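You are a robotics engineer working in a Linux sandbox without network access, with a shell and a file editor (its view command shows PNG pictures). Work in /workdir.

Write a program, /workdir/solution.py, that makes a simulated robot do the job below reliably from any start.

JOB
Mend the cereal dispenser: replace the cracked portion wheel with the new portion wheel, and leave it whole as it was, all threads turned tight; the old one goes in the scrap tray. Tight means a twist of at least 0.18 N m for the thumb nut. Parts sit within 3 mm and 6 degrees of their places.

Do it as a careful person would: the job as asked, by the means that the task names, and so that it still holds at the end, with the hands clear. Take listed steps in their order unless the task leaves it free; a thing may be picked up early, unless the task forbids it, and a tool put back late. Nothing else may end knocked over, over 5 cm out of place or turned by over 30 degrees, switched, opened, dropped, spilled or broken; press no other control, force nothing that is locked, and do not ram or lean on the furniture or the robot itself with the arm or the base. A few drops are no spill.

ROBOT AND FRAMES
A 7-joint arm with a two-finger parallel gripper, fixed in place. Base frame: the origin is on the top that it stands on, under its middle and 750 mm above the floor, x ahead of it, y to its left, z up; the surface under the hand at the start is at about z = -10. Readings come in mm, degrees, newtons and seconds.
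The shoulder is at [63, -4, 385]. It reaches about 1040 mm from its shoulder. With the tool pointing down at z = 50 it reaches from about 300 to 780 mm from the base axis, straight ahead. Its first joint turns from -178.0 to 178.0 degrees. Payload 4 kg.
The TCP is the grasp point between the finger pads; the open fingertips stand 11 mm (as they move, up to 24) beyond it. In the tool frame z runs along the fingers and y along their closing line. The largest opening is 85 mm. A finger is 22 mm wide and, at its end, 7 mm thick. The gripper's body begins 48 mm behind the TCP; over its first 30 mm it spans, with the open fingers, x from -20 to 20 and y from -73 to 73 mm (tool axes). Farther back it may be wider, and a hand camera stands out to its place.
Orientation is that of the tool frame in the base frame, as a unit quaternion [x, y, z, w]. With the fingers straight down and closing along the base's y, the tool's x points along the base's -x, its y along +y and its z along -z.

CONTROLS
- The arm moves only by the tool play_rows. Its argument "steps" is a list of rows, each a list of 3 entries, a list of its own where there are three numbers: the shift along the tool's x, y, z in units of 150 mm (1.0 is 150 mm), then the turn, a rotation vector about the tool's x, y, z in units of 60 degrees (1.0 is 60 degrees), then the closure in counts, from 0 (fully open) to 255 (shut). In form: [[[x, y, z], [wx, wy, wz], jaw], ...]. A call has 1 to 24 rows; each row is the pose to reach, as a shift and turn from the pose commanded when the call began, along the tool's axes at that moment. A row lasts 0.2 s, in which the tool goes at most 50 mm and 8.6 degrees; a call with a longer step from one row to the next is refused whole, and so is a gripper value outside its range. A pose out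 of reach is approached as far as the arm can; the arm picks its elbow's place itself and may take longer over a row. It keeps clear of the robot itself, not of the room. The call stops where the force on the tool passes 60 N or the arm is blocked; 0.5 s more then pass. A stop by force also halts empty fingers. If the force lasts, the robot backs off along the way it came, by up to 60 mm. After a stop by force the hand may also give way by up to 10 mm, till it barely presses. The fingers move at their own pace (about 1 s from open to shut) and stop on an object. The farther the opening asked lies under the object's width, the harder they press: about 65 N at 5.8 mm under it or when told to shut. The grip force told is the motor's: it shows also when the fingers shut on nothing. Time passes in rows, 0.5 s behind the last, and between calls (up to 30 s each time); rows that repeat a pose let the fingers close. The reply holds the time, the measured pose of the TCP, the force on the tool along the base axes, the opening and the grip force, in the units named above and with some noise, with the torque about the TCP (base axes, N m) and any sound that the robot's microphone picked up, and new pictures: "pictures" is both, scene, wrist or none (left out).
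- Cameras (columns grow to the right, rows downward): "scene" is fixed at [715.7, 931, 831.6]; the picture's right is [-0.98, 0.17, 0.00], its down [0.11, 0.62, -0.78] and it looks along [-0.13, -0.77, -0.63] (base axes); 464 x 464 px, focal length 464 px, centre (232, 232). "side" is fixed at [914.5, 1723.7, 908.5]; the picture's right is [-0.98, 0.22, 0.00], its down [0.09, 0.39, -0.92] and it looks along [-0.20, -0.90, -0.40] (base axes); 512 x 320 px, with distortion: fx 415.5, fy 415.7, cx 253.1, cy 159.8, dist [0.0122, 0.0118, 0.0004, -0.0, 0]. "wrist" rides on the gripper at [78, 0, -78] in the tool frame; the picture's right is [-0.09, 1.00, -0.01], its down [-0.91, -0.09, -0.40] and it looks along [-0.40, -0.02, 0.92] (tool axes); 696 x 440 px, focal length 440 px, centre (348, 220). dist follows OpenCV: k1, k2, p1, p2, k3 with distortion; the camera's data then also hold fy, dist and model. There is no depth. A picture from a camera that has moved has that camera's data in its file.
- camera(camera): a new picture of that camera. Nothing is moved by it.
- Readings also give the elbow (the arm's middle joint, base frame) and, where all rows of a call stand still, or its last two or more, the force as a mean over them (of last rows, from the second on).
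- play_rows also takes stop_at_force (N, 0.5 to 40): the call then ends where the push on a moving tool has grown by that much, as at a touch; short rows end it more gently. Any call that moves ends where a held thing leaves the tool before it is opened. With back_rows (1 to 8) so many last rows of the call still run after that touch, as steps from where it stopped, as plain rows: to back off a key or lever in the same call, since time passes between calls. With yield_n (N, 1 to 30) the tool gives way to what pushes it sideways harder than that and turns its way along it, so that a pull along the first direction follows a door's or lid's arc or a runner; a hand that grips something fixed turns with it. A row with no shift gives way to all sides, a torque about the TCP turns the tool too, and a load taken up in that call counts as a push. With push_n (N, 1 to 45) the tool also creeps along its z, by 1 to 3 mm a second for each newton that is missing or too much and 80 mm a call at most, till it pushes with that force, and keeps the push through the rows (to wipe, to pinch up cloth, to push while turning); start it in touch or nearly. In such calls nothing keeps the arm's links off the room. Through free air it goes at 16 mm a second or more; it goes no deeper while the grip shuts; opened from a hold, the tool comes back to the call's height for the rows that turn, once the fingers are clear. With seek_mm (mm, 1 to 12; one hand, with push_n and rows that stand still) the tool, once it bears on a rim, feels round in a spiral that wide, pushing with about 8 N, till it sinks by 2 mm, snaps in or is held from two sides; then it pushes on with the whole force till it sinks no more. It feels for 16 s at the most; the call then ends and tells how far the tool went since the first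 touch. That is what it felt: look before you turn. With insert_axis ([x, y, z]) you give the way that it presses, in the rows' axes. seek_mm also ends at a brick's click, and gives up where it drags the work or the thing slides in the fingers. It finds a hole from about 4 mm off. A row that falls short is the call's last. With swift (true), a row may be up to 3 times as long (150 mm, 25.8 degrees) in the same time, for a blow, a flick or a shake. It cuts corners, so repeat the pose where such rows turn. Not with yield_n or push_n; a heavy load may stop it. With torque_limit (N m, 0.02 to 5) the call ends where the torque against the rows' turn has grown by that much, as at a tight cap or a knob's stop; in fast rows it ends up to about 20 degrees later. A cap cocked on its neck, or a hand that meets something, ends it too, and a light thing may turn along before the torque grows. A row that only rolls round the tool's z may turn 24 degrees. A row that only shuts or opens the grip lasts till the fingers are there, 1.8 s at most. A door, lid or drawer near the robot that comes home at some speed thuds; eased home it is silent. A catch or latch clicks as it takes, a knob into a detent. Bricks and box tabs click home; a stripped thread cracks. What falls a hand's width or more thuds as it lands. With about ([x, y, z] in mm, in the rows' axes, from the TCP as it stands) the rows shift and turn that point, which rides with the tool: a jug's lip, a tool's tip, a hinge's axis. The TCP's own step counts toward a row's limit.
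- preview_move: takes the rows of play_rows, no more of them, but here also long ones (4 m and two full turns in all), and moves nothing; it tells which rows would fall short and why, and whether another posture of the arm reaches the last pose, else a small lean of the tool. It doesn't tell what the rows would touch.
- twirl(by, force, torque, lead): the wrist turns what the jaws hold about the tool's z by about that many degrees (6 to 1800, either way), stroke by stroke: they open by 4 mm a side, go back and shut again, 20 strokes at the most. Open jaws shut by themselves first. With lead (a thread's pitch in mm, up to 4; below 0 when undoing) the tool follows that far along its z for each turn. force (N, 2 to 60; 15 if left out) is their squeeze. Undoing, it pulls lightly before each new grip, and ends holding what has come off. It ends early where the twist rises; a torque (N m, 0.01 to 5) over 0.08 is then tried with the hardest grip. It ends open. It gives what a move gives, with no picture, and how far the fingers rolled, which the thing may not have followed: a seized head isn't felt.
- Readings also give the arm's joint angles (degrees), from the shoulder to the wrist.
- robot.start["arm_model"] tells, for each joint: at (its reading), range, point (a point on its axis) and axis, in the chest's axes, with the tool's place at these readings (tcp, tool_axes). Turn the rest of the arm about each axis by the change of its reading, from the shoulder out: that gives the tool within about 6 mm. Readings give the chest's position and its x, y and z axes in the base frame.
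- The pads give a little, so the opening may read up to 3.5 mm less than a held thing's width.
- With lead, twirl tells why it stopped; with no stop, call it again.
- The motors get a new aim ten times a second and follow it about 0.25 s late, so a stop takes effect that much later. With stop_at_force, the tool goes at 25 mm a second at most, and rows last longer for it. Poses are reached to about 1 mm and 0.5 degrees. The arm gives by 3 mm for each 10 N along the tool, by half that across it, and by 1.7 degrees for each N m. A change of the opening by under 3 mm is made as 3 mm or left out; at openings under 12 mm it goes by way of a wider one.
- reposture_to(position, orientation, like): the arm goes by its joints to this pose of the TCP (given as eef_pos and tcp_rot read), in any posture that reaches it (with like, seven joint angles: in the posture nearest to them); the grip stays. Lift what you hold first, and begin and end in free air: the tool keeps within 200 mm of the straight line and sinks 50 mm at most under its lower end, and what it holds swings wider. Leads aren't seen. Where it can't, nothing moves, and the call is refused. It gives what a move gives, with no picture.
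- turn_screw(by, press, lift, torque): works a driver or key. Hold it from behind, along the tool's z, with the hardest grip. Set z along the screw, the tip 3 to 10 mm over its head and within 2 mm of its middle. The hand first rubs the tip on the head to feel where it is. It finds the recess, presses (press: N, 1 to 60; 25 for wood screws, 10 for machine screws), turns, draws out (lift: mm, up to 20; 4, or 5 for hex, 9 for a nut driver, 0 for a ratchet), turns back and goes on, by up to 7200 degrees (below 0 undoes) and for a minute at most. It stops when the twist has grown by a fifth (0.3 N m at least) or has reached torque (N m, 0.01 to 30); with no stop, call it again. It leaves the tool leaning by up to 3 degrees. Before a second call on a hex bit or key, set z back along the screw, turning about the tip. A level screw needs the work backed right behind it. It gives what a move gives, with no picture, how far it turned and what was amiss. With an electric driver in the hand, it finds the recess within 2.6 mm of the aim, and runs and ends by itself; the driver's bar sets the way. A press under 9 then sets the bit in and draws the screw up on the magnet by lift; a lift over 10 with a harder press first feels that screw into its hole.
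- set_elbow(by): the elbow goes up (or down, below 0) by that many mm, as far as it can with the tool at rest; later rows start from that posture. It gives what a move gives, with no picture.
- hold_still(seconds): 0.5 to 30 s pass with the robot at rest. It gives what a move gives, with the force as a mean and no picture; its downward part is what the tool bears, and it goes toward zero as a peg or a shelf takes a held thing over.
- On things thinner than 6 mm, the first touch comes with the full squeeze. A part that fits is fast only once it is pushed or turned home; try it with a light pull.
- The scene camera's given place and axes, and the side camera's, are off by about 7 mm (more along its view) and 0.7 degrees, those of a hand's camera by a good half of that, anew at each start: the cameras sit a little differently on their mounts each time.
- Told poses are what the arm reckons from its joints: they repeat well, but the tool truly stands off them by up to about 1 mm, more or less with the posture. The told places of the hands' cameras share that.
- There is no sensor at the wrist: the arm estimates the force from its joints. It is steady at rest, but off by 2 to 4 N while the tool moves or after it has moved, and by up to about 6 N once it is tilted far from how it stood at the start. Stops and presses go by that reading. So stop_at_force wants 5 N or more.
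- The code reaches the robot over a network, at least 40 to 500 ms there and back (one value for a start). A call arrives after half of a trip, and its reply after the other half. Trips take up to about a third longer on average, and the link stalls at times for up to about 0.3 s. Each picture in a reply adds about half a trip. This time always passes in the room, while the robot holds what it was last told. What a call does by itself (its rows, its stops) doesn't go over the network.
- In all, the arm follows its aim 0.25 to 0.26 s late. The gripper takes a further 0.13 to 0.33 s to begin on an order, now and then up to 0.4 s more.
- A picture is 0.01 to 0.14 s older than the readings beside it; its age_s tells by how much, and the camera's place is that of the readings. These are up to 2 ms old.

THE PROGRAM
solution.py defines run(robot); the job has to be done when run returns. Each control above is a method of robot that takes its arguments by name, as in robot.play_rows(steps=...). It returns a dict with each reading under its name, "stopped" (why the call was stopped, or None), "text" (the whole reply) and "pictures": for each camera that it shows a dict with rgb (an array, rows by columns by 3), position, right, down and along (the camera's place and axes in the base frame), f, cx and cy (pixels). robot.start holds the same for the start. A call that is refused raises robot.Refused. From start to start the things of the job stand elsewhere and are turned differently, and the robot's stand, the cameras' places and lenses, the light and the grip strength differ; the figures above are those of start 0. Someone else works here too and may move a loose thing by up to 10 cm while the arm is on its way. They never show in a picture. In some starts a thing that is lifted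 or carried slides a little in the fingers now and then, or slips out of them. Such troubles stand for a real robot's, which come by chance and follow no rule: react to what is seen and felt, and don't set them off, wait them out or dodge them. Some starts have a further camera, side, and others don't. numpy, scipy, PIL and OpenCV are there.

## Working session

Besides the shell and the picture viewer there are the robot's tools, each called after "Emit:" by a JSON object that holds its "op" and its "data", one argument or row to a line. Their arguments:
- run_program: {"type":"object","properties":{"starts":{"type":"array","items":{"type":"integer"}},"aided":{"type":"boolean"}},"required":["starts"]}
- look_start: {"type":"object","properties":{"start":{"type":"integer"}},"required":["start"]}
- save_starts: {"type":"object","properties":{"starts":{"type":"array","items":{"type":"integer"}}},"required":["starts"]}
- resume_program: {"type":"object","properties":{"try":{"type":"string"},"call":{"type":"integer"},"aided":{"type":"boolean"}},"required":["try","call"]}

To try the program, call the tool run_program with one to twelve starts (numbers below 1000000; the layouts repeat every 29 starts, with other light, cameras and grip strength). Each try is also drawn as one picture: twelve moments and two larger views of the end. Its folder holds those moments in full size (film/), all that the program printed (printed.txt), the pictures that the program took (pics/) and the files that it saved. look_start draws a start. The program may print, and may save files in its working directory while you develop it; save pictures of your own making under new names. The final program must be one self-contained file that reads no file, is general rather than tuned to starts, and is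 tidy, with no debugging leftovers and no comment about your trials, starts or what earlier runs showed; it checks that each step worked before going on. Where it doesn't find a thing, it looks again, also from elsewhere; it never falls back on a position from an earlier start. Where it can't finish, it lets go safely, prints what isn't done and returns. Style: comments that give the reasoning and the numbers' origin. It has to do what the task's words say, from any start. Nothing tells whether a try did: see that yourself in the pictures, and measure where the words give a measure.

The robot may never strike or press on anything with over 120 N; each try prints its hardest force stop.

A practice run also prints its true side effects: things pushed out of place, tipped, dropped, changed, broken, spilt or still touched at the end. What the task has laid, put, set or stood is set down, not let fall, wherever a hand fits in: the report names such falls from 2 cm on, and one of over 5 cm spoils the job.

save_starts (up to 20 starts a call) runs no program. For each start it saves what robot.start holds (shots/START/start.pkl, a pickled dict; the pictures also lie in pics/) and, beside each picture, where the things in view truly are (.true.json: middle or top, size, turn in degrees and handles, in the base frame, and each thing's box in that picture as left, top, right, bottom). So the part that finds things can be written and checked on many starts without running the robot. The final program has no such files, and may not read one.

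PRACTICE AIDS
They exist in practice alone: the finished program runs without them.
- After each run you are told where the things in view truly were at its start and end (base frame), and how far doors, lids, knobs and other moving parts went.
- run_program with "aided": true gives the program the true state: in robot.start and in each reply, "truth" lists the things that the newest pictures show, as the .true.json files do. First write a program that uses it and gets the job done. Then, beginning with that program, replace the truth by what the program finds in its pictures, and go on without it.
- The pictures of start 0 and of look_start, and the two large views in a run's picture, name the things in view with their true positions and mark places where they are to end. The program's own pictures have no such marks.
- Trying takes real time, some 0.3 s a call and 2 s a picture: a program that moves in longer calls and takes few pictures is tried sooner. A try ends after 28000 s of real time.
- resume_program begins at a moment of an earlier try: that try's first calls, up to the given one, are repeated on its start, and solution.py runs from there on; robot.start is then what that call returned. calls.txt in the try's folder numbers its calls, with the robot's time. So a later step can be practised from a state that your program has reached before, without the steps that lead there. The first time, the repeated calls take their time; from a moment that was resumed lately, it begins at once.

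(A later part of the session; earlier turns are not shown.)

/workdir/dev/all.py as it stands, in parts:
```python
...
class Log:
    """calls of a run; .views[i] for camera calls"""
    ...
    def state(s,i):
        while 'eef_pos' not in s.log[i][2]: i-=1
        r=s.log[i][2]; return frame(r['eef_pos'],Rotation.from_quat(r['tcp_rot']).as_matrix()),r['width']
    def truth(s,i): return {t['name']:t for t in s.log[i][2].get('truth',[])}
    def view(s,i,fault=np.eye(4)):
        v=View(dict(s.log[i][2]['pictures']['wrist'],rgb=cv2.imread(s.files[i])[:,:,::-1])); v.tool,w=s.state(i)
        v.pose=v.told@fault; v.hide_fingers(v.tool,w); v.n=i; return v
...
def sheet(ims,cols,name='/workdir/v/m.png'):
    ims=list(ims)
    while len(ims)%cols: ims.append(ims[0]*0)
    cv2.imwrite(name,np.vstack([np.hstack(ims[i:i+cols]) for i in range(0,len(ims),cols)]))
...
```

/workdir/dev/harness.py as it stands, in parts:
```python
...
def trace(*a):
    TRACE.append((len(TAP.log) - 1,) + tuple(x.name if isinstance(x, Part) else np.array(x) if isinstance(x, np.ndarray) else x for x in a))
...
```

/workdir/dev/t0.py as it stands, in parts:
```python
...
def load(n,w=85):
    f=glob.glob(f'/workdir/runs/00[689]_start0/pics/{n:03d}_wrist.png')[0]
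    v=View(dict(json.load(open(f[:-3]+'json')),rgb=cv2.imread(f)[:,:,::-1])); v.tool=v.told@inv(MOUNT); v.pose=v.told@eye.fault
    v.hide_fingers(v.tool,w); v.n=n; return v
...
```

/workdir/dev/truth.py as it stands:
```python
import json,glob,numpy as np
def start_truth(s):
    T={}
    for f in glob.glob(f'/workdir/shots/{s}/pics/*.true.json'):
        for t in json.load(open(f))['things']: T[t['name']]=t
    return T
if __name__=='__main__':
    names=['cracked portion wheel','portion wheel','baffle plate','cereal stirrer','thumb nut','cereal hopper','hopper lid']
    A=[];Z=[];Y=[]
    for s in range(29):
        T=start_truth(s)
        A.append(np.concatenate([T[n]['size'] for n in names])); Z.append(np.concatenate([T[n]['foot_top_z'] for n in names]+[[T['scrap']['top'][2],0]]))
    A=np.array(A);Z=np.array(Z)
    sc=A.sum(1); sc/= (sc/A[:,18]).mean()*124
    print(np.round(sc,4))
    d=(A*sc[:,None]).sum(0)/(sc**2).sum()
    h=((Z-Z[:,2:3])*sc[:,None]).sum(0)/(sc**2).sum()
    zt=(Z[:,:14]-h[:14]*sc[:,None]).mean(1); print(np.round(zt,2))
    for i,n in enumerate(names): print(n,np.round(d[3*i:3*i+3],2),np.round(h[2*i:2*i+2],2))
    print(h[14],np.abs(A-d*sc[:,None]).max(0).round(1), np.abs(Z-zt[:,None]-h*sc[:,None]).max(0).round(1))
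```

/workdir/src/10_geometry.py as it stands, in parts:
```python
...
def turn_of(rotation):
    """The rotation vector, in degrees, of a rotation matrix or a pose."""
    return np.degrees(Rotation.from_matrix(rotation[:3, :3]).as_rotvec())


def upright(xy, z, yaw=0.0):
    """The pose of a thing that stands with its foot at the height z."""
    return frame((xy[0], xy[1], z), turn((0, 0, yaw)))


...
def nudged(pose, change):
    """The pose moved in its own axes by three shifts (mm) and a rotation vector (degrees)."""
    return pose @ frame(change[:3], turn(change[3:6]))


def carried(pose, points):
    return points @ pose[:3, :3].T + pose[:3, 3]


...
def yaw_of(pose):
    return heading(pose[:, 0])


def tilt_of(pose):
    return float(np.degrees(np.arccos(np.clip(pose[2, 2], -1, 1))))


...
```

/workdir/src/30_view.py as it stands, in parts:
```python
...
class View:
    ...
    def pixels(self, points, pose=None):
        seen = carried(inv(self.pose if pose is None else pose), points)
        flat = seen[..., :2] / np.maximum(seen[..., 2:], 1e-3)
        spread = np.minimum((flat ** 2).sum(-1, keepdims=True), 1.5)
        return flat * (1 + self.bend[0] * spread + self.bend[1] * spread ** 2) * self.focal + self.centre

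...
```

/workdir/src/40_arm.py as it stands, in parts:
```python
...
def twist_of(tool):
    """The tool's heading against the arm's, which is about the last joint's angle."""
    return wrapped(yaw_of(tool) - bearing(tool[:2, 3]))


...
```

Emit:
{"op": "run_program", "data": {
  "starts": [29,30,31,32],
  "aided": true
}}

```text
start 29: the program ran to its end; ended at 424 s after 206 calls; force stops 4, the hardest at 74 N; side effects: none; picture: runs/016_start29/film.png
truly, at the start (base frame, mm): portion wheel middle [403.0, 82.0, 15.0], turned 101.0 degrees; baffle plate middle [559.0, 138.0, 109.0], turned -143.0 degrees; cereal stirrer middle [547.0, 139.0, 133.0], turned -143.0 degrees; cereal hopper middle [555.0, 144.0, 155.0], turned -143.0 degrees; hopper lid middle [555.0, 144.0, 215.0], turned -143.0 degrees; thumb nut middle [555.0, 144.0, 150.0], turned -143.0 degrees; cracked portion wheel middle [555.0, 144.0, 99.0], turned -143.0 degrees; scrap top [311.0, -68.0, -5.0], turned -161.0 degrees
truly, at the end (base frame, mm): portion wheel middle [554.0, 145.0, 99.0], turned 17.0 degrees; baffle plate middle [518.0, -208.0, 0.0], turned -170.0 degrees; cereal stirrer middle [332.0, 207.0, 0.0], turned -120.0 degrees; cereal hopper middle [649.0, -72.0, 42.0], turned -173.0 degrees; hopper lid middle [375.0, 291.0, 6.0], turned -117.0 degrees; thumb nut middle [491.0, 362.0, -2.0], turned 14.0 degrees; cracked portion wheel middle [308.0, -74.0, 19.0], turned 95.0 degrees; scrap top [311.0, -68.0, -5.0], turned -161.0 degrees; leaflet middle [915.0, 140.0, 114.0], turned -137.0 degrees; scrap tray middle [311.0, -68.0, 7.0], turned -161.0 degrees
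the baffle plate is not between the fingers; beginning again with the baffle plate
   [195] t=402 STOP stopped in row 11: the force on the tool passed its limit at 70 N (the readings are from after the stop); the commanded pose is now the measured one
the arm did not arrive: stopped in row 11: the force on the tool passed its limit at 70 N (the readings are from after the stop); the commanded pose is now the measured one; beginning again with the baffle plate
   [198] t=408 STOP stopped in row 12: the force on the tool passed its limit at 73 N (the readings are from after the stop); the commanded pose is now the measured one
the arm did not arrive: stopped in row 12: the force on the tool passed its limit at 73 N (the readings are from after the stop); the commanded pose is now the measured one; beginning again with the baffle plate
   [201] t=415 STOP stopped in row 12: the force on the tool passed its limit at 72 N (the readings are from after the stop); the commanded pose is now the measured one
the arm did not arrive: stopped in row 12: the force on the tool passed its limit at 72 N (the readings are from after the stop); the commanded pose is now the measured one; beginning again with the baffle plate
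   [204] t=422 STOP stopped in row 12: the force on the tool passed its limit at 74 N (the readings are from after the stop); the commanded pose is now the measured one
the arm did not arrive: stopped in row 12: the force on the tool passed its limit at 74 N (the readings are from after the stop); the commanded pose is now the measured one; beginning again with the baffle plate
CRASH Traceback (most recent call last):
  File "solution.py", line 1287, in run
    _run(TAP)
    ~~~~^^^^^
  File "solution.py", line 1257, in run
    Repair(robot).work()
    ~~~~~~~~~~~~~~~~~~^^
  File "solution.py", line 1250, in work
    self.bring(part, hand.seat)
    ~~~~~~~~~~^^^^^^^^^^^^^^^^^
  File "solution.py", line 1235, in bring
    raise Trouble(f"the {part.name} could not be moved")
<run_path>.Trouble: the baffle plate could not be moved

real 391 s, cpu 10, calls 206

start 30: the program ran to its end; ended at 647 s after 302 calls; force stops 0; side effects: cd wheel is still touched; picture: runs/016_start30/film.png
truly, at the start (base frame, mm): portion wheel middle [615.0, 293.0, 22.0], turned -159.0 degrees; baffle plate middle [457.0, 166.0, 115.0], turned -2.0 degrees; cereal stirrer middle [466.0, 157.0, 139.0], turned -2.0 degrees; cereal hopper middle [456.0, 158.0, 160.0], turned -2.0 degrees; hopper lid middle [456.0, 158.0, 220.0], turned -2.0 degrees; thumb nut middle [456.0, 158.0, 156.0], turned -2.0 degrees; cracked portion wheel middle [456.0, 158.0, 105.0], turned -2.0 degrees; scrap top [760.0, 133.0, 2.0], turned -11.0 degrees
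truly, at the end (base frame, mm): portion wheel middle [272.0, 215.0, 40.0], turned -10.0 degrees; baffle plate middle [252.0, 200.0, 7.0], turned -90.0 degrees; cereal stirrer middle [534.0, 412.0, 7.0], turned 11.0 degrees; cereal hopper middle [651.0, -60.0, 49.0], turned -42.0 degrees; hopper lid middle [491.0, -69.0, 13.0], turned -22.0 degrees; thumb nut middle [395.0, -67.0, 5.0], turned 106.0 degrees; cracked portion wheel middle [760.0, 135.0, 26.0], turned -149.0 degrees; scrap top [760.0, 133.0, 2.0], turned -11.0 degrees; leaflet middle [208.0, 413.0, 123.0], turned -5.0 degrees
something is in the way of the stirrer; beginning again with the stirrer
the new wheel does not go onto its seat; beginning again with the new wheel
CRASH t")
<run_path>.Trouble: the new wheel does not go onto its seat

During handling of the above exception, another exception occurred:

Traceback (most recent call last):
  File "solution.py", line 1287, in run
    _run(TAP)
    ~~~~^^^^^
  File "solution.py", line 1257, in run
    Repair(robot).work()
    ~~~~~~~~~~~~~~~~~~^^
  File "solution.py", line 1250, in work
    self.bring(part, hand.seat)
    ~~~~~~~~~~^^^^^^^^^^^^^^^^^
  File "solution.py", line 1234, in bring
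    self.hand.recover()
    ~~~~~~~~~~~~~~~~~^^
  File "solution.py", line 1024, in recover
    self.park()
    ~~~~~~~~~^^
  File "solution.py", line 988, in park
    self.set_down(self.free_place(self.held))
    ~~~~~~~~~~~~~^^^^^^^^^^^^^^^^^^^^^^^^^^^^
  File "solution.py", line 982, in set_down
    raise Trouble(f"something is in the way of the {part.name}")
<run_path>.Trouble: something is in the way of the new wheel

real 575 s, cpu 11, calls 302

start 31: the program ran to its end; ended at 780 s after 386 calls; force stops 0; side effects: cd wheel is still touched; picture: runs/016_start31/film.png
truly, at the start (base frame, mm): portion wheel middle [289.0, 137.0, 19.0], turned -141.0 degrees; baffle plate middle [432.0, 274.0, 123.0], turned -130.0 degrees; cereal stirrer middle [418.0, 272.0, 150.0], turned -130.0 degrees; cereal hopper middle [425.0, 280.0, 173.0], turned -130.0 degrees; hopper lid middle [425.0, 280.0, 240.0], turned -130.0 degrees; thumb nut middle [425.0, 280.0, 169.0], turned -130.0 degrees; cracked portion wheel middle [425.0, 280.0, 112.0], turned -130.0 degrees; scrap top [424.0, -64.0, -4.0], turned -131.0 degrees
truly, at the end (base frame, mm): portion wheel middle [529.0, 465.0, 40.0], turned -50.0 degrees; baffle plate middle [569.0, 472.0, 3.0], turned -110.0 degrees; cereal stirrer middle [607.0, 7.0, 3.0], turned -139.0 degrees; cereal hopper middle [373.0, 513.0, 49.0], turned -112.0 degrees; hopper lid middle [205.0, 375.0, 10.0], turned -91.0 degrees; thumb nut middle [605.0, 115.0, 1.0], turned 11.0 degrees; cracked portion wheel middle [425.0, -65.0, 23.0], turned 111.0 degrees; scrap top [424.0, -64.0, -4.0], turned -131.0 degrees; leaflet middle [829.0, 376.0, 117.0], turned -116.0 degrees
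something is in the way of the thumb nut; beginning again with the thumb nut
the thumb nut does not stay where it is seen; beginning again with the thumb nut
something is in the way of the stirrer; beginning again with the stirrer
the new wheel does not go onto its seat; beginning again with the new wheel
CRASH t")
<run_path>.Trouble: the new wheel does not go onto its seat

During handling of the above exception, another exception occurred:

Traceback (most recent call last):
  File "solution.py", line 1287, in run
    _run(TAP)
    ~~~~^^^^^
  File "solution.py", line 1257, in run
    Repair(robot).work()
    ~~~~~~~~~~~~~~~~~~^^
  File "solution.py", line 1250, in work
    self.bring(part, hand.seat)
    ~~~~~~~~~~^^^^^^^^^^^^^^^^^
  File "solution.py", line 1234, in bring
    self.hand.recover()
    ~~~~~~~~~~~~~~~~~^^
  File "solution.py", line 1024, in recover
    self.park()
    ~~~~~~~~~^^
  File "solution.py", line 988, in park
    self.set_down(self.free_place(self.held))
    ~~~~~~~~~~~~~^^^^^^^^^^^^^^^^^^^^^^^^^^^^
  File "solution.py", line 982, in set_down
    raise Trouble(f"something is in the way of the {part.name}")
<run_path>.Trouble: something is in the way of the new wheel

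real 744 s, cpu 15, calls 386

start 32: the program ran to its end; ended at 624 s after 301 calls; force stops 4, the hardest at 74 N; side effects: none; picture: runs/016_start32/film.png
truly, at the start (base frame, mm): portion wheel middle [455.0, 98.0, 21.0], turned 118.0 degrees; baffle plate middle [512.0, 258.0, 116.0], turned -124.0 degrees; cereal stirrer middle [500.0, 255.0, 141.0], turned -124.0 degrees; cereal hopper middle [506.0, 263.0, 162.0], turned -124.0 degrees; hopper lid middle [506.0, 263.0, 223.0], turned -124.0 degrees; thumb nut middle [506.0, 263.0, 158.0], turned -124.0 degrees; cracked portion wheel middle [506.0, 263.0, 106.0], turned -124.0 degrees; scrap top [355.0, -95.0, 0.0], turned -134.0 degrees
truly, at the end (base frame, mm): portion wheel middle [505.0, 263.0, 106.0], turned 116.0 degrees; baffle plate middle [307.0, 168.0, 6.0], turned -70.0 degrees; cereal stirrer middle [578.0, -4.0, 6.0], turned -158.0 degrees; cereal hopper middle [370.0, 449.0, 49.0], turned -83.0 degrees; hopper lid middle [280.0, 316.0, 13.0], turned -94.0 degrees; thumb nut middle [644.0, 70.0, 4.0], turned -25.0 degrees; cracked portion wheel middle [352.0, -96.0, 25.0], turned -105.0 degrees; scrap top [355.0, -95.0, 0.0], turned -134.0 degrees; scrap tray middle [355.0, -95.0, 12.0], turned -134.0 degrees; leaflet middle [901.0, 439.0, 121.0], turned -133.0 degrees
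something is in the way of the thumb nut; beginning again with the thumb nut
the baffle plate is not between the fingers; beginning again with the baffle plate
   [290] t=600 STOP stopped in row 11: the force on the tool passed its limit at 74 N (the readings are from after the stop); the commanded pose is now the measured one
the arm did not arrive: stopped in row 11: the force on the tool passed its limit at 74 N (the readings are from after the stop); the commanded pose is now the measured one; beginning again with the baffle plate
   [293] t=607 STOP stopped in row 12: the force on the tool passed its limit at 74 N (the readings are from after the stop); the commanded pose is now the measured one
the arm did not arrive: stopped in row 12: the force on the tool passed its limit at 74 N (the readings are from after the stop); the commanded pose is now the measured one; beginning again with the baffle plate
   [296] t=614 STOP stopped in row 12: the force on the tool passed its limit at 74 N (the readings are from after the stop); the commanded pose is now the measured one
the arm did not arrive: stopped in row 12: the force on the tool passed its limit at 74 N (the readings are from after the stop); the commanded pose is now the measured one; beginning again with the baffle plate
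   [299] t=621 STOP stopped in row 12: the force on the tool passed its limit at 73 N (the readings are from after the stop); the commanded pose is now the measured one
the arm did not arrive: stopped in row 12: the force on the tool passed its limit at 73 N (the readings are from after the stop); the commanded pose is now the measured one; beginning again with the baffle plate
CRASH Traceback (most recent call last):
  File "solution.py", line 1287, in run
    _run(TAP)
    ~~~~^^^^^
  File "solution.py", line 1257, in run
    Repair(robot).work()
    ~~~~~~~~~~~~~~~~~~^^
  File "solution.py", line 1250, in work
    self.bring(part, hand.seat)
    ~~~~~~~~~~^^^^^^^^^^^^^^^^^
  File "solution.py", line 1235, in bring
    raise Trouble(f"the {part.name} could not be moved")
<run_path>.Trouble: the baffle plate could not be moved

real 576 s, cpu 11, calls 301
```

```bash
cd /workdir && cat > dev/tl.py <<'E'
"""timeline: tl.py run first last [-t only traces]"""
exec(open('/workdir/dev/all.py').read())
TN={'lid':'hopper lid','hopper':'cereal hopper','thumb nut':'thumb nut','stirrer':'cereal stirrer','baffle plate':'baffle plate','cracked wheel':'cracked portion wheel','new wheel':'portion wheel'}
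def true_sz(s):
    T=start_truth(s%29); names=['cracked portion wheel','baffle plate','cereal stirrer','thumb nut','cereal hopper','hopper lid','portion wheel']
    h=[90,142,116,136,142,162,162.3,178.3,120,230,222,256,0,52]
    return np.polyfit(h,np.concatenate([T[n]['foot_top_z'] for n in names]),1),T
def f(x):
    if isinstance(x,np.ndarray) and x.shape==(4,4): return '(%.1f %.1f %.1f y%.1f t%.1f)'%(*x[:3,3],yaw_of(x),tilt_of(x))
    if isinstance(x,np.ndarray) and x.size>20: return '..'
    if isinstance(x,(float,np.floating)): return '%.3g'%x
    return str(x)
def timeline(d,a=0,b=10**6,only=False):
    L=Log(d); TR=pickle.load(open(L.d+'/trace.pkl','rb')); print(d,true_sz(L.start)[0])
    last={}
    for i,(n,kw,r) in enumerate(L.log):
        T=L.truth(i); ch=[]
        for k,t in T.items():
            v=(t.get('centre',t.get('top')),t['yaw'],t.get('tilt'),t.get('foot_top_z',[0])[0])
            if k in last and last[k]!=v: ch.append('%s %d %d foot %d y%d t%s'%(k[:12],*v[0][:2],v[3],v[1],v[2]))
            last[k]=v
        if not a<=i<=b: continue
        if n=='camera':
            if ch or not only: print(i,'PIC',L.files[i].split('/')[-1][:4],'TRUE' if ch else '',*ch)
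        elif not only:
            p,w=L.state(i); print(i,'t%.0f'%r['time'],len(kw.get('steps',[])),*['%s=%s'%(k[:6],v) for k,v in kw.items() if k!='steps'],'%.1f %.1f %.1f tw%.0f'%(*p[:3,3],twist_of(p)),'w',w,'g%.0f'%r['grasp_force'],'F%.0f %.0f %.0f'%tuple(r['force']),'Tz',r['torque'][2],(r['stopped'] or '')[11:60])
        for t in TR:
            if t[0]==i: print('   ',i,*map(f,t[1:]))
if __name__=='__main__':
    A=[x for x in sys.argv[1:] if x!='-t']; timeline(A[0],*map(int,A[1:]),only='-t' in sys.argv)
E
python3 dev/tl.py 016_start29 0 196 -t; python3 dev/tl.py 016_start29 165 196
```

```text
016_start29 [ 0.94 -9.85]
    3 guess [550 160] (556.4 141.2 186.0 y0.0 t0.0) 0.988
    5 walk lid (554.2 145.4 189.1 y0.0 t0.0) 0.867
    7 walk lid (553.4 143.2 190.2 y0.0 t0.0) 0.746
    9 walk lid (552.4 147.0 190.1 y0.0 t0.0) 0.971
    11 walk lid (553.0 141.5 189.7 y0.0 t0.0) 0.832
    17 centre [553.89 143.99] 0.943 -12.1 (-0.8 1.9 2.1 y0.0 t0.1)
    17 survey (401.7 81.8 -12.2 y40.8 t0.0) [306.9  -67.77] ..
    24 down lid (375.0 289.9 -12.6 y30.1 t0.1) -12.1
    38 down hopper (649.1 -70.3 -6.1 y-30.0 t0.2) -12.1
    44 walk baffle plate (553.8 144.2 96.3 y-142.9 t0.0) 0.854
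    46 walk baffle plate (552.3 143.4 97.1 y-143.0 t0.0) 0.781
    48 walk baffle plate (554.7 140.9 96.8 y-143.1 t0.0) 0.839
    50 walk baffle plate (552.0 143.9 96.5 y-144.1 t0.0) 0.877
    50 centre [553.72 143.76] 0.939 -9.71 (-0.9 0.3 0.9 y-0.3 t0.5)
    50 yaws thumb nut [38.71 31.73 33.53]
    50 yaws stirrer [97.4  97.09 97.61]
    59 pull 0 [-0.1, 5.2, -0.2]
    65 pull 0 [-3.8, 3.4, -1.1]
    71 pull 0 [-4.1, 0.3, -0.5]
    77 pull 0 [0.0, 2.3, 0.5]
    83 pull 0 [-0.3, 3.0, -0.4]
    89 pull 0 [-2.4, 0.1, 0.0]
    95 pull 0 [0.5, 2.7, -0.2]
    101 pull 0 [-0.3, 3.0, -0.2]
    107 pull 6.2 [0.4, 0.0, -0.8]
    113 down thumb nut (493.2 362.6 -6.6 y149.2 t0.5) -9.71
    126 down stirrer (335.7 215.1 -10.6 y-10.1 t0.1) -9.71
    137 down baffle plate (515.8 -200.1 -9.5 y-169.7 t0.1) -9.71
    145 walk cup (553.8 143.4 70.2 y112.9 t0.0) 0.666
    147 walk cup (552.2 143.9 71.8 y25.8 t0.0) 0.633
    149 walk cup (553.7 146.8 72.3 y-142.5 t0.0) 0.846
    151 walk cup (553.5 143.9 73.2 y19.4 t0.0) 0.785
    151 centre [553.29 144.84] 0.946 -10.8 (-1.2 0.0 -1.5 y-0.2 t0.6)
    151 yaws cracked wheel [37.38 37.34 37.25 37.25]
    162 down cracked wheel (307.5 -72.7 -5.5 y-150.1 t0.3) -5.79
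    177 hold new wheel (552.8 144.6 173.0 y-22.9 t0.4) (553.5 144.7 175.6 y-23.1 t0.4) 0.995
    181 offer new wheel 0 2.18 (554.8 144.6 76.5 y-22.5 t0.4)
    186 seated new wheel (553.3 144.8 74.4 y-22.7 t0.0) (554.2 144.5 74.6 y-29.5 t0.4) 0.793
    192 trouble the baffle plate is not between the fingers
    195 trouble the arm did not arrive: stopped in row 11: the force on the tool passed its limit at 70 N (the readings are from after the stop); the commanded pose is now the measured one
016_start29 [ 0.94 -9.85]
165 t350 1 306.8 -76.7 50.8 tw-88 w 44.9 g0 F1 1 -1 Tz 0.08 
166 t351 4 306.8 -76.9 109.0 tw-88 w 44.9 g0 F-0 2 -0 Tz -0.14 
167 t356 22 388.4 39.4 228.4 tw26 w 44.9 g0 F1 -0 1 Tz 0.09 
168 t359 10 401.5 82.0 101.2 tw58 w 44.9 g0 F0 1 -1 Tz -0.02 
169 PIC 206_ 
170 t360 3 403.6 81.3 66.1 tw58 w 44.9 g0 F1 1 -0 Tz 0.03 
171 t361 2 403.7 81.1 67.1 tw58 w 44.9 g0 F1 -0 0 Tz -0.01 
172 t362 2 402.7 81.1 66.1 tw58 w 44.9 g0 F1 0 -0 Tz -0.06 
173 t364 6 stop_a=7.0 402.7 81.4 44.7 tw58 w 44.9 g0 F0 0 0 Tz 0.13 
174 t366 1 402.6 81.7 44.6 tw58 w 22.4 g79 F1 0 0 Tz 0.11 
175 t367 3 stop_a=25 403.0 81.2 53.0 tw58 w 22.4 g79 F0 2 -0 Tz 0.0 
176 t372 20 552.5 144.5 228.3 tw-9 w 22.4 g79 F2 1 -0 Tz 0.15 
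177 PIC 215_ 
    177 hold new wheel (552.8 144.6 173.0 y-22.9 t0.4) (553.5 144.7 175.6 y-23.1 t0.4) 0.995
178 t373 2 551.1 144.6 210.4 tw-9 w 22.4 g79 F0 2 0 Tz 0.01 
179 t374 2 552.7 144.5 209.3 tw-8 w 22.4 g79 F1 2 -1 Tz 0.07 
180 t375 2 551.5 144.6 209.5 tw-8 w 22.4 g78 F0 2 -0 Tz -0.09 
181 t380 22 stop_a=7.0 553.2 144.1 129.2 tw-8 w 21.8 g79 F3 -1 -0 Tz -0.01 row 22: the force on the tool changed by as much 
    181 offer new wheel 0 2.18 (554.8 144.6 76.5 y-22.5 t0.4)
182 t382 1 552.4 144.3 129.5 tw-8 w 22.1 g1 F0 0 0 Tz -0.02 
183 t383 1 552.4 144.3 129.5 tw-8 w 24.8 g0 F0 1 0 Tz -0.01 
184 t385 1 552.4 144.3 129.5 tw-8 w 44.9 g0 F0 1 0 Tz -0.01 
185 t386 4 552.4 144.1 187.5 tw-8 w 44.9 g0 F-0 2 -0 Tz -0.04 
186 PIC 225_ 
    186 seated new wheel (553.3 144.8 74.4 y-22.7 t0.0) (554.2 144.5 74.6 y-29.5 t0.4) 0.793
187 t389 10 556.3 146.0 182.5 tw-9 w 58.1 g0 F-0 2 2 Tz 0.09 
188 t390 3 556.5 145.6 146.8 tw-9 w 58.1 g0 F-0 1 -1 Tz 0.06 
189 t391 2 556.9 145.4 145.9 tw-9 w 58.1 g0 F0 1 -1 Tz -0.03 
190 t392 2 556.8 145.2 146.7 tw-9 w 58.1 g0 F1 1 -0 Tz 0.11 
191 t394 5 stop_a=7.0 556.7 145.8 130.2 tw-9 w 58.1 g0 F-1 1 -1 Tz 0.25 
192 t396 1 556.8 145.1 130.5 tw-9 w 21.8 g78 F0 1 -0 Tz 0.06 
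    192 trouble the baffle plate is not between the fingers
193 t397 1 556.8 145.1 130.5 tw-9 w 31.6 g0 F0 2 -0 Tz 0.04 
194 t398 5 557.3 144.9 190.4 tw-9 w 31.3 g0 F-0 -0 -2 Tz -0.1 
195 t402 11 561.3 147.0 115.5 tw-9 w 56.4 g1 F-1 0 5 Tz 0.18 row 11: the force on the tool passed its limit at
    195 trouble the arm did not arrive: stopped in row 11: the force on the tool passed its limit at 70 N (the readings are from after the stop); the commanded pose is now the measured one
196 t403 1 561.0 147.0 115.2 tw-9 w 66.0 g0 F0 1 -0 Tz 0.2 
```

```bash
cd /workdir && python3 - <<'E'
p='dev/tl.py'; s=open(p).read()
s=s.replace("(r['stopped'] or '')[11:60])","(r['stopped'] or '')[11:40],*ch)")
open(p,'w').write(s)
E
python3 - <<'E'
import pickle
L=pickle.load(open('/workdir/runs/016_start29/log.pkl','rb'))
for i in (169,170,177,178,186): print(i,L[i][0],[k for k in L[i][2]][:30],[t['name'] for t in L[i][2].get('truth',[])])
E
python3 dev/tl.py 016_start30 100 215 | cut -c1-170
```

```text
169 camera ['stopped', 'text', 'taken', 'truth', 'pictures'] ['portion wheel', 'baffle plate', 'cereal stirrer', 'cereal hopper', 'hopper lid', 'thumb nut', 'cracked portion wheel', 'scrap', 'scrap tray', 'cross divider']
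170 play_rows ['stopped', 'text', 'time', 'eef_pos', 'tcp_rot', 'force', 'torque', 'width', 'grasp_force', 'joint angles', 'elbow', "joints allow a turn about the tool's z of", 'chest position', 'chest axes', 'truth', 'pictures'] ['portion wheel', 'baffle plate', 'cereal stirrer', 'cereal hopper', 'hopper lid', 'thumb nut', 'cracked portion wheel', 'scrap', 'scrap tray', 'cross divider']
177 camera ['stopped', 'text', 'taken', 'truth', 'pictures'] ['portion wheel', 'baffle plate', 'cereal stirrer', 'cereal hopper', 'hopper lid', 'thumb nut', 'cracked portion wheel', 'scrap', 'leaflet', 'scrap tray']
178 play_rows ['stopped', 'text', 'time', 'eef_pos', 'tcp_rot', 'force', 'torque', 'width', 'grasp_force', 'joint angles', 'elbow', "joints allow a turn about the tool's z of", 'chest position', 'chest axes', 'truth', 'pictures'] ['portion wheel', 'baffle plate', 'cereal stirrer', 'cereal hopper', 'hopper lid', 'thumb nut', 'cracked portion wheel', 'scrap', 'scrap tray', 'leaflet']
186 camera ['stopped', 'text', 'taken', 'truth', 'pictures'] ['portion wheel', 'baffle plate', 'cereal stirrer', 'cereal hopper', 'hopper lid', 'thumb nut', 'cracked portion wheel', 'scrap', 'scrap tray', 'leaflet']
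016_start30 [ 0.93 -2.15]
100 t216 1 454.8 155.7 180.9 tw-139 w 29.5 g18 F3 -1 -1 Tz 0.1 
101 t220 12 454.9 158.2 181.9 tw130 w 29.5 g18 F1 3 -2 Tz 0.04  thumb nut 456 158 foot 155 y1 t0
102 t221 2 stop_a=8 454.9 158.2 181.9 tw131 w 29.5 g17 F2 2 -4 Tz 0.01 row 2: the force on the tool 
    102 pull 0 [2.4, 1.8, -4.2]
103 t222 1 454.4 156.9 181.8 tw131 w 40.0 g0 F1 -0 -1 Tz 0.07 
104 t227 12 455.2 156.6 182.0 tw-140 w 40.0 g0 F-0 -1 0 Tz 0.02 
105 t228 2 455.4 155.3 180.5 tw-139 w 40.0 g0 F0 -1 0 Tz -0.04 
106 t229 1 454.8 155.6 180.5 tw-140 w 29.5 g20 F-1 0 1 Tz -0.04 
107 t234 12 454.9 158.0 183.3 tw131 w 29.5 g20 F-3 4 -2 Tz 0.22  thumb nut 457 157 foot 158 y-89 t1
108 t235 2 stop_a=8 455.2 155.8 188.9 tw130 w 29.5 g20 F-0 -1 -2 Tz 0.17  thumb nut 457 155 foot 163 y-89 t1
    108 pull 5.6 [-0.4, -0.9, -1.9]
109 t236 1 454.7 155.7 188.9 tw130 w 29.5 g91 F0 0 -1 Tz 0.18  thumb nut 457 155 foot 163 y-90 t1
110 t238 3 stop_a=25 455.3 155.3 199.6 tw130 w 29.5 g91 F-0 0 -4 Tz 0.17  thumb nut 457 155 foot 174 y-90 t1
111 t243 22 414.4 -41.4 276.2 tw17 w 29.5 g90 F1 -0 -1 Tz 0.1  thumb nut 412 -41 foot 251 y128 t0
112 t246 10 397.2 -67.4 84.3 tw-1 w 29.5 g90 F-0 1 -2 Tz 0.28  thumb nut 395 -67 foot 59 y106 t0
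113 t250 17 stop_a=7.0 397.2 -67.3 23.1 tw-1 w 29.5 g91 F-1 2 -0 Tz 0.2 row 17: the force on the tool thumb nut 395 -67 foot -3 y106 t0
    113 down thumb nut (396.5 -67.3 -2.5 y99.6 t0.5) -2.36
114 t252 1 397.3 -67.3 23.0 tw-1 w 29.5 g6 F-1 2 -0 Tz 0.2  thumb nut 395 -67 foot -2 y106 t0
115 t253 1 397.3 -67.3 23.0 tw-1 w 32.3 g0 F-1 2 -1 Tz 0.2 
116 t255 1 397.3 -67.3 23.0 tw-1 w 52.4 g0 F-1 2 -0 Tz 0.22 
117 t256 4 397.3 -67.1 76.1 tw-1 w 51.9 g0 F-0 -1 -2 Tz 0.0 
118 t260 16 455.3 157.8 211.3 tw6 w 44.4 g0 F0 -2 1 Tz -0.01 
119 t262 3 455.4 157.5 174.9 tw6 w 44.4 g0 F0 -0 -0 Tz 0.16 
120 t263 4 stop_a=7.0 455.5 157.6 161.5 tw6 w 44.4 g0 F1 1 1 Tz 0.2 
121 t265 1 455.7 157.7 161.7 tw6 w 22.4 g98 F1 -0 1 Tz 0.17  cereal stirr 465 158 foot 129 y-2 t0
122 t268 10 stop_a=25 455.7 157.7 199.0 tw6 w 22.4 g98 F1 -1 -3 Tz 0.05  cereal stirr 466 158 foot 167 y-2 t0
123 t273 22 485.4 -50.0 90.0 tw-53 w 22.4 g98 F0 1 -1 Tz 0.08  cereal stirr 486 -60 foot 58 y-89 t0
124 t276 16 stop_a=7.0 485.3 -50.1 61.3 tw-53 w 22.4 g98 F1 -0 -1 Tz 0.17 row 9: the force on the tool  cereal stirr 486 -60 foot 29 y-89 t0
125 t277 9 stop_a=7.0 485.4 -50.0 61.3 tw-53 w 22.4 g98 F0 1 -1 Tz 0.13 row 2: the force on the tool 
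    125 trouble something is in the way of the stirrer
126 t282 22 525.9 410.7 204.9 tw-1 w 22.4 g98 F0 0 2 Tz 0.15  cereal stirr 536 413 foot 172 y11 t0
127 t284 4 525.7 410.8 88.5 tw-1 w 22.4 g98 F2 1 -2 Tz 0.04  cereal stirr 535 413 foot 56 y11 t0
128 t288 17 stop_a=7.0 526.1 410.6 29.8 tw-1 w 22.0 g98 F1 -1 -0 Tz 0.18 row 17: the force on the tool cereal stirr 535 413 foot -3 y11 t0
    128 down stirrer (526.0 410.3 -2.6 y10.0 t0.2) -2.36
129 t290 1 526.0 410.6 29.6 tw-1 w 22.4 g4 F1 -0 -0 Tz 0.17  cereal stirr 535 413 foot -2 y12 t0
130 t291 1 526.0 410.6 29.6 tw-1 w 25.2 g0 F1 -1 -1 Tz 0.17 
131 t292 1 526.0 410.6 29.5 tw-1 w 45.2 g0 F1 -1 -0 Tz 0.16 
132 t294 4 526.0 410.5 80.1 tw-1 w 44.8 g0 F-0 -0 -3 Tz 0.02 
133 t296 6 525.9 409.4 80.0 tw-1 w 45.2 g0 F-1 1 -4 Tz 0.06 
134 PIC 165_ 
135 t298 3 525.6 409.8 43.7 tw-0 w 44.8 g0 F-1 0 -1 Tz 0.12 
136 t299 2 526.1 410.6 44.3 tw0 w 45.2 g0 F-2 -1 -2 Tz 0.11 
137 t300 2 525.4 409.6 45.3 tw0 w 44.8 g0 F-2 -1 -2 Tz 0.05 
138 t302 4 stop_a=7.0 525.6 410.1 30.3 tw0 w 44.8 g1 F-1 -0 -1 Tz 0.1 
139 t303 1 525.9 409.8 30.8 tw0 w 22.4 g98 F-1 0 -3 Tz -0.01 
140 t304 3 stop_a=25 525.8 410.2 38.0 tw0 w 22.4 g97 F0 -0 -3 Tz -0.02  cereal stirr 535 413 foot 5 y12 t0
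141 t307 6 524.0 409.0 90.8 tw-1 w 22.4 g98 F1 0 -2 Tz 0.19  cereal stirr 534 412 foot 57 y11 t0
142 t311 17 stop_a=7.0 524.8 410.2 30.8 tw-1 w 22.4 g98 F1 -1 1 Tz 0.07 row 17: the force on the tool cereal stirr 535 413 foot -2 y11 t0
    142 down stirrer (525.1 410.2 -2.4 y10.1 t0.1) -2.36
143 t313 1 524.8 410.0 30.7 tw-1 w 22.4 g2 F1 0 -1 Tz 0.04  cereal stirr 534 412 foot -2 y11 t0
144 t314 1 524.9 409.9 30.6 tw-1 w 25.2 g0 F1 0 -1 Tz 0.03 
145 t315 1 524.9 409.9 30.6 tw-1 w 44.4 g0 F0 0 -1 Tz 0.03 
146 t317 4 524.9 408.9 80.7 tw-1 w 44.0 g0 F1 -1 -2 Tz 0.1 
147 t321 17 454.3 156.4 186.0 tw6 w 57.3 g0 F-1 -0 0 Tz 0.15 
148 t322 3 455.0 156.6 150.0 tw6 w 57.3 g0 F-0 -0 1 Tz 0.03 
149 t324 2 455.2 157.4 150.4 tw6 w 57.3 g0 F1 -0 -0 Tz 0.02 
150 t325 2 456.3 156.4 151.2 tw6 w 57.3 g0 F1 0 -1 Tz 0.07 
151 t326 5 stop_a=7.0 456.0 156.8 133.2 tw6 w 57.3 g0 F0 -2 -1 Tz 0.1 
152 t328 1 456.0 156.8 133.6 tw6 w 36.0 g91 F0 -1 -1 Tz 0.09  baffle plate 457 165 foot 105 y-2 t0
153 t331 9 stop_a=25 456.3 156.5 165.7 tw6 w 36.0 g91 F0 2 -3 Tz 0.04  baffle plate 457 165 foot 137 y-2 t0
154 t336 22 243.8 199.1 85.9 tw-107 w 36.0 g91 F1 -0 -3 Tz 0.1  baffle plate 252 199 foot 57 y-90 t0
155 t337 1 244.1 199.4 86.0 tw-107 w 36.0 g91 F1 0 -4 Tz 0.1  baffle plate 252 200 foot 57 y-90 t0
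156 t342 17 stop_a=7.0 244.6 200.4 26.0 tw-108 w 36.0 g90 F1 1 -2 Tz 0.11 row 17: the force on the tool baffle plate 253 200 foot -3 y-90 t0
    156 down baffle plate (244.5 200.6 -2.4 y-90.0 t0.3) -2.36
157 t343 1 244.1 199.8 25.9 tw-108 w 36.4 g0 F1 1 -2 Tz 0.03  baffle plate 252 200 foot -2 y-90 t0
158 t345 1 244.1 199.8 25.8 tw-108 w 39.2 g0 F1 1 -2 Tz 0.03 
159 t346 1 244.0 199.8 25.8 tw-108 w 57.3 g0 F1 1 -2 Tz 0.04 
160 t348 4 244.1 199.5 78.5 tw-107 w 57.3 g0 F2 0 -4 Tz 0.13 
161 t354 22 744.3 5.8 306.4 tw-80 w 57.3 g0 F-0 0 -1 Tz 0.03 
162 t356 3 744.2 5.7 306.4 tw-80 w 57.3 g0 F-1 -0 -2 Tz 0.02 
163 PIC 197_ 
164 t360 15 445.1 167.8 219.6 tw-92 w 57.3 g0 F1 -0 -1 Tz 0.2 
165 PIC 200_ 
    165 walk cup (456.0 157.8 76.4 y-22.4 t0.0) 0.923
166 t366 20 471.2 158.8 190.2 tw1 w 57.3 g0 F3 -0 -0 Tz 0.03 
167 PIC 202_ 
    167 walk cup (454.3 156.9 77.5 y-3.0 t0.0) 0.847
168 t371 19 433.6 223.1 198.9 tw81 w 57.3 g0 F-1 -1 1 Tz 0.29 
169 PIC 204_ 
    169 walk cup (457.5 154.5 78.6 y-2.8 t0.0) 0.848
170 t375 17 492.3 136.9 212.4 tw32 w 57.3 g0 F1 -1 -1 Tz 0.21 
171 PIC 206_ 
    171 walk cup (454.0 157.4 77.2 y-3.0 t0.0) 0.865
    171 centre [456.22 157.39] 0.938 -2.91 (-0.7 -3.3 -11.7 y0.3 t0.3)
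    171 yaws cracked wheel [-2.86 -2.87 -2.92 -2.87]
172 t380 12 459.2 159.2 195.9 tw5 w 44.4 g0 F1 0 -2 Tz 0.2 
173 t382 3 459.2 158.5 159.5 tw6 w 44.4 g0 F-1 2 0 Tz 0.17 
174 t383 2 460.1 159.4 160.0 tw5 w 44.4 g0 F-2 2 0 Tz 0.14 
175 t385 6 stop_a=7.0 460.3 159.2 137.2 tw5 w 44.4 g0 F-1 -1 0 Tz 0.03 
176 t387 1 460.1 159.2 137.5 tw5 w 22.4 g98 F-1 -1 1 Tz 0.04 
177 t392 22 stop_a=25 460.0 159.6 222.7 tw5 w 22.4 g97 F0 0 -5 Tz 0.12  cracked port 456 158 foot 166 y-2 t0
178 t393 1 stop_a=25 459.6 159.3 227.3 tw5 w 22.4 g98 F1 1 -4 Tz 0.07  cracked port 456 158 foot 171 y-2 t0
179 t398 22 741.0 132.9 313.8 tw-124 w 22.4 g98 F-1 0 -2 Tz 0.07  cracked port 743 137 foot 257 y-142 t1
180 t400 8 756.8 129.8 117.1 tw-130 w 22.4 g98 F2 1 -2 Tz 0.18  cracked port 759 134 foot 61 y-149 t0
181 t404 16 stop_a=7.0 758.0 130.3 58.2 tw-130 w 22.4 g97 F1 -0 5 Tz 0.31  cracked port 760 135 foot 2 y-149 t0
    181 down cracked wheel (760.2 134.0 2.2 y-149.8 t0.0) 2.09
182 t406 1 757.8 130.3 58.1 tw-130 w 22.4 g3 F1 0 0 Tz 0.27 
183 t408 1 757.8 130.3 58.0 tw-130 w 25.2 g1 F1 -0 0 Tz 0.28 
184 t409 1 757.8 130.3 58.0 tw-130 w 45.2 g0 F1 -0 0 Tz 0.29 
185 t411 4 756.4 129.7 111.7 tw-130 w 45.2 g1 F2 -1 -2 Tz 0.21 
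186 t416 22 615.7 288.7 199.6 tw-7 w 45.2 g0 F-0 0 -3 Tz 0.08 
187 t418 5 615.6 289.4 108.5 tw-7 w 45.2 g0 F-0 0 -0 Tz -0.02 
188 PIC 225_ 
189 t419 3 615.0 291.1 73.8 tw-7 w 45.2 g0 F-3 0 -2 Tz 0.09 
190 t420 2 615.2 291.9 73.7 tw-8 w 45.2 g0 F-2 -0 -1 Tz 0.07 
191 t422 2 615.2 291.8 73.8 tw-8 w 45.2 g0 F-3 -0 -1 Tz 0.07 
192 t424 6 stop_a=7.0 615.2 291.9 51.7 tw-8 w 45.2 g0 F-1 -1 1 Tz 0.08 
193 t426 1 615.2 291.9 51.5 tw-7 w 23.2 g97 F-1 -1 1 Tz 0.08 
194 t427 3 stop_a=25 614.9 292.0 59.9 tw-7 w 23.2 g98 F-1 -2 -2 Tz 0.07  portion whee 615 293 foot 6 y-159 t0
195 t431 16 454.8 156.1 233.7 tw-25 w 23.2 g98 F-0 -0 -3 Tz 0.26  portion whee 455 157 foot 179 y177 t0
196 PIC 234_ 
    196 hold new wheel (454.9 156.2 179.4 y-3.2 t0.1) (456.9 156.0 183.7 y-3.1 t0.2) 0.961
197 t432 2 453.1 156.0 212.7 tw-25 w 23.2 g98 F1 -1 -1 Tz 0.18  portion whee 453 157 foot 159 y177 t0
198 t433 2 454.2 157.9 213.6 tw-25 w 23.2 g97 F0 -2 -2 Tz 0.18  portion whee 454 158 foot 160 y177 t0
199 t435 2 454.0 157.8 213.6 tw-24 w 23.2 g98 F1 -2 -0 Tz 0.18  portion whee 455 158 foot 159 y178 t1
200 t440 22 stop_a=7.0 455.4 157.4 135.7 tw-24 w 23.2 g98 F4 -1 -0 Tz 0.12 row 22: the force on the tool portion whee 456 158 foot 81 y178 t1
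201 t441 3 stop_a=7.0 455.4 157.4 135.7 tw-24 w 23.2 g98 F5 -1 -0 Tz 0.13 row 3: the force on the tool 
    201 offer new wheel 0 4.29 (458.2 157.5 85.8 y-2.7 t0.6)
202 t446 22 stop_a=25 453.5 157.2 220.9 tw-24 w 23.2 g98 F-0 -1 -3 Tz 0.13  portion whee 454 158 foot 166 y178 t1
203 t447 2 stop_a=25 454.0 157.1 229.7 tw-24 w 23.2 g98 F1 -2 -4 Tz 0.12  portion whee 455 158 foot 175 y178 t1
204 PIC 242_ 
    204 hold new wheel (456.7 157.3 179.8 y-2.7 t0.5) (456.3 157.4 179.8 y-2.6 t0.4) 0.957
205 t449 2 453.0 156.9 213.6 tw-25 w 23.2 g98 F-2 -1 -2 Tz 0.05  portion whee 453 158 foot 159 y177 t0
206 t450 2 454.3 157.6 213.1 tw-25 w 23.2 g98 F-1 0 -2 Tz 0.06  portion whee 455 158 foot 159 y177 t1
207 t451 2 453.5 156.5 212.6 tw-25 w 23.2 g98 F-0 0 -2 Tz 0.08  portion whee 454 157 foot 158 y177 t1
208 t454 22 stop_a=7.0 455.0 157.3 183.2 tw-24 w 23.2 g98 F3 -0 -3 Tz 0.0 row 10: the force on the tool portion whee 456 158 foot 129 y178 t1
209 t456 14 stop_a=7.0 455.3 157.3 164.6 tw-24 w 23.2 g98 F1 1 -1 Tz 0.2 row 7: the force on the tool  portion whee 456 158 foot 110 y178 t0
210 t459 10 stop_a=7.0 455.5 157.3 135.5 tw-24 w 23.2 g97 F3 1 -0 Tz 0.27 row 10: the force on the tool portion whee 456 158 foot 81 y178 t0
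211 t460 3 stop_a=7.0 455.5 157.2 135.4 tw-24 w 23.2 g98 F5 0 0 Tz 0.24 row 3: the force on the tool 
    211 offer new wheel 1 4.02 (457.6 157.5 85.5 y-2.7 t0.2)
212 t465 22 stop_a=25 454.1 157.0 221.2 tw-24 w 23.2 g98 F0 -2 -3 Tz 0.01  portion whee 454 158 foot 167 y178 t0
213 t466 2 stop_a=25 453.6 156.7 228.6 tw-24 w 23.2 g98 F-1 -1 -2 Tz -0.11  portion whee 454 157 foot 174 y178 t0
214 t467 2 453.3 156.6 212.9 tw-25 w 23.2 g98 F-2 -1 -1 Tz 0.0  portion whee 454 157 foot 159 y177 t0
215 t468 2 456.0 157.3 213.2 tw-25 w 23.2 g99 F-2 -1 -2 Tz -0.01  portion whee 456 158 foot 159 y177 t0
```

```bash
cd /workdir && cat > dev/t_err.py <<'E'
exec(open('/workdir/dev/all.py').read())
R={}
for d in sorted(glob.glob('runs/'+sys.argv[1]+'*')):
    L=Log(d.split('/')[-1]); aim,_=L.state(0); prev=np.zeros(6); pp=aim
    for i,(n,kw,r) in enumerate(L.log):
        if n!='play_rows':
            if 'eef_pos' in r: aim,_=L.state(i)
            continue
        p,w=L.state(i); row=kw['steps'][-1]; ch=np.r_[np.array(row[0])*150,np.array(row[1])*60]
        if r['stopped'] or 'out of reach' in r['text']: aim=p; prev=np.zeros(6); continue
        aim=nudged(aim,ch); e=np.r_[(p-aim)[:3,3],turn_of(p@inv(aim))]
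        size=norm(ch[:3])
        kind=('feel' if 'stop_at_force' in kw else 'still' if size==0 and norm(ch[3:])==0 else 'roll' if abs(ch[5])>100 and size<3 else 'small' if size<4 else 'mid' if size<60 else 'long')
        R.setdefault(kind,[]).append(np.r_[e,prev]); 
        if len(sys.argv)>2 and d.endswith(sys.argv[2]) and int(sys.argv[3])<=i<=int(sys.argv[4]): print(i,kind,ch[:3],e)
        prev=e
for k,v in R.items():
    v=np.array(v); print(k,len(v),'mean',v[:,:6].mean(0),'sd',v[:,:6].std(0),'corr',np.array([np.corrcoef(v[:,j],v[:,j+6])[0,1] for j in range(6)]))
E
python3 dev/t_err.py 016 30 195 240
```

```text
195 long [-196.76   72.24 -173.75] [-1.26 -1.28  0.05  0.1   0.08 -0.29]
197 mid [-2.1   0.13 20.37] [-0.85 -1.36 -0.58 -0.08  0.2  -0.13]
198 small [ 0.78 -1.4  -0.58] [-0.6  -0.81 -0.27 -0.17  0.39 -0.25]
199 small [-0.22  0.56  0.32] [-0.56 -0.37  0.05 -0.04 -0.11  0.08]
202 feel [  1.02  -0.54 -85.75] [-1.9  -0.2  -0.56  0.    0.11  0.  ]
203 feel [ 0.09 -0.05 -7.8 ] [-1.4  -0.3   0.45  0.    0.11  0.  ]
205 mid [-1.3   0.4  16.01] [-1.28 -0.26  0.37 -0.2   0.26 -0.16]
206 small [ 1.27 -0.32  0.37] [-1.26  0.18  0.24  0.05  0.28 -0.21]
207 small [ 0.    0.44 -0.13] [-2.04 -0.47 -0.39  0.3   0.3  -0.26]
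212 feel [  0.5   -0.53 -86.  ] [-1.4  -0.2  -0.2   0.    0.11  0.11]
213 feel [ 0.05 -0.05 -7.82] [-1.9  -0.5  -0.62  0.    0.11  0.11]
214 mid [-0.21  0.15 15.99] [-2.08 -0.56 -0.33 -0.09  0.14 -0.16]
215 small [ 2.05 -0.67 -0.32] [-1.46 -0.42 -0.36 -0.18  0.17 -0.33]
216 small [-0.61  0.18 -0.03] [-0.84 -0.27 -0.49 -0.27  0.2  -0.03]
219 feel [  0.16  -0.35 -86.01] [-0.2  -0.6  -0.21 -0.   -0.   -0.  ]
220 feel [ 0.01 -0.03 -7.82] [-1.   -0.6  -0.63 -0.   -0.   -0.  ]
221 mid [-0.93 -0.6  16.  ] [-0.23 -0.21  0.27  0.13 -0.09  0.07]
222 small [ 0.22 -0.22  0.28] [-0.66 -0.41  0.25  0.27 -0.18  0.13]
223 small [ 0.42 -0.23 -0.02] [-1.09 -0.62  0.32  0.4  -0.27  0.2 ]
226 feel [  0.17  -0.18 -86.47] [-0.7   0.7   0.43 -0.   -0.    0.  ]
227 feel [ 0.02 -0.02 -7.86] [-0.4   0.4   0.07 -0.   -0.    0.  ]
229 mid [-1.88 -0.11 15.92] [-0.36  0.77  0.29  0.1   0.16 -0.16]
230 small [0.4  0.75 0.29] [-0.33 -0.27  0.08  0.1   0.44 -0.31]
231 small [-0.09 -1.03 -0.2 ] [ 0.12 -0.21 -0.12 -0.04  0.15 -0.01]
234 feel [  0.68  -0.36 -86.07] [-2.5   1.2  -0.37 -0.    0.   -0.  ]
235 feel [ 0.06 -0.03 -7.82] [-2.1  0.7 -0.1 -0.   0.  -0. ]
237 mid [-2.62  0.38 16.22] [-2.1   0.6  -0.16  0.15 -0.31 -0.11]
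238 small [ 2.12  0.49 -0.14] [-2.09  0.69 -0.51  0.1   0.07 -0.22]
239 small [-0.    0.1  -0.36] [-1.69  1.29  0.53  0.25 -0.13  0.01]
small 180 mean [-0.25 -0.17  0.02 -0.05  0.09 -0.04] sd [0.75 0.88 0.43 0.23 0.24 0.23] corr [0.83 0.87 0.56 0.65 0.66 0.63]
long 159 mean [-0.16 -0.03 -0.05 -0.03  0.04 -0.05] sd [0.77 0.87 0.59 0.17 0.16 0.17] corr [0.65 0.8  0.46 0.41 0.42 0.46]
mid 146 mean [-0.35 -0.07 -0.04 -0.01  0.04  0.01] sd [0.66 0.72 0.54 0.18 0.19 0.16] corr [0.78 0.8  0.55 0.71 0.69 0.38]
feel 153 mean [-0.26 -0.09  0.12 -0.06  0.08 -0.02] sd [0.86 0.9  0.82 0.2  0.19 0.18] corr [0.61 0.68 0.46 0.72 0.7  0.87]
still 201 mean [-0.06 -0.47  0.24 -0.07  0.02 -0.06] sd [0.65 0.81 0.88 0.2  0.18 0.21] corr [0.63 0.71 0.94 0.62 0.63 0.74]
roll 67 mean [-0.24  0.23  0.35 -0.05 -0.09 -0.13] sd [0.75 1.16 0.44 0.22 0.21 0.37] corr [0.41 0.43 0.43 0.51 0.42 0.43]
```

```bash
cd /workdir && cat > /tmp/c.py <<'E'
__name__='x'
exec(open('/workdir/dev/tl.py').read())
ims=[]
for d in ('016_start29','016_start30','016_start31'):
    L=Log(d); TR=pickle.load(open(L.d+'/trace.pkl','rb')); (S,Z),T=true_sz(L.start)
    c=[t for t in TR if t[1]=='centre'][1]; print(S,Z,*map(f,c),T['hopper lid']['centre'])
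    pose=upright(c[2],Z+90*S,T['baffle plate']['yaw'])
    for t in TR:
        if t[1]=='walk' and t[2]=='cup':
            v=L.view(t[0],c[5]); u=v.pixels(carried(pose,S*np.array([0,78,25.])))
            im=cv2.getRectSubPix(np.uint8(v.rgb[:,:,::-1]),(130,130),tuple(map(float,u))); ims.append(cv2.resize(im,None,fx=3,fy=3,interpolation=cv2.INTER_CUBIC))
sheet(ims,4)
E
python3 /tmp/c.py
```

```text
0.9404326810016415 -9.85379164713538 50 centre [553.72 143.76] 0.939 -9.71 (-0.9 0.3 0.9 y-0.3 t0.5) [555.0, 144.0, 215.0]
0.927042790602709 -2.1470106574714616 51 centre [455.61 157.31] 0.927 -2.36 (-0.4 -3.3 -5.4 y-0.1 t0.2) [456.0, 158.0, 220.0]
1.0320087083028444 -7.2780493926494545 50 centre [424.49 278.85] 1.04 -8.85 (-0.3 -4.5 -8.2 y-0.3 t0.2) [425.0, 280.0, 240.0]
```

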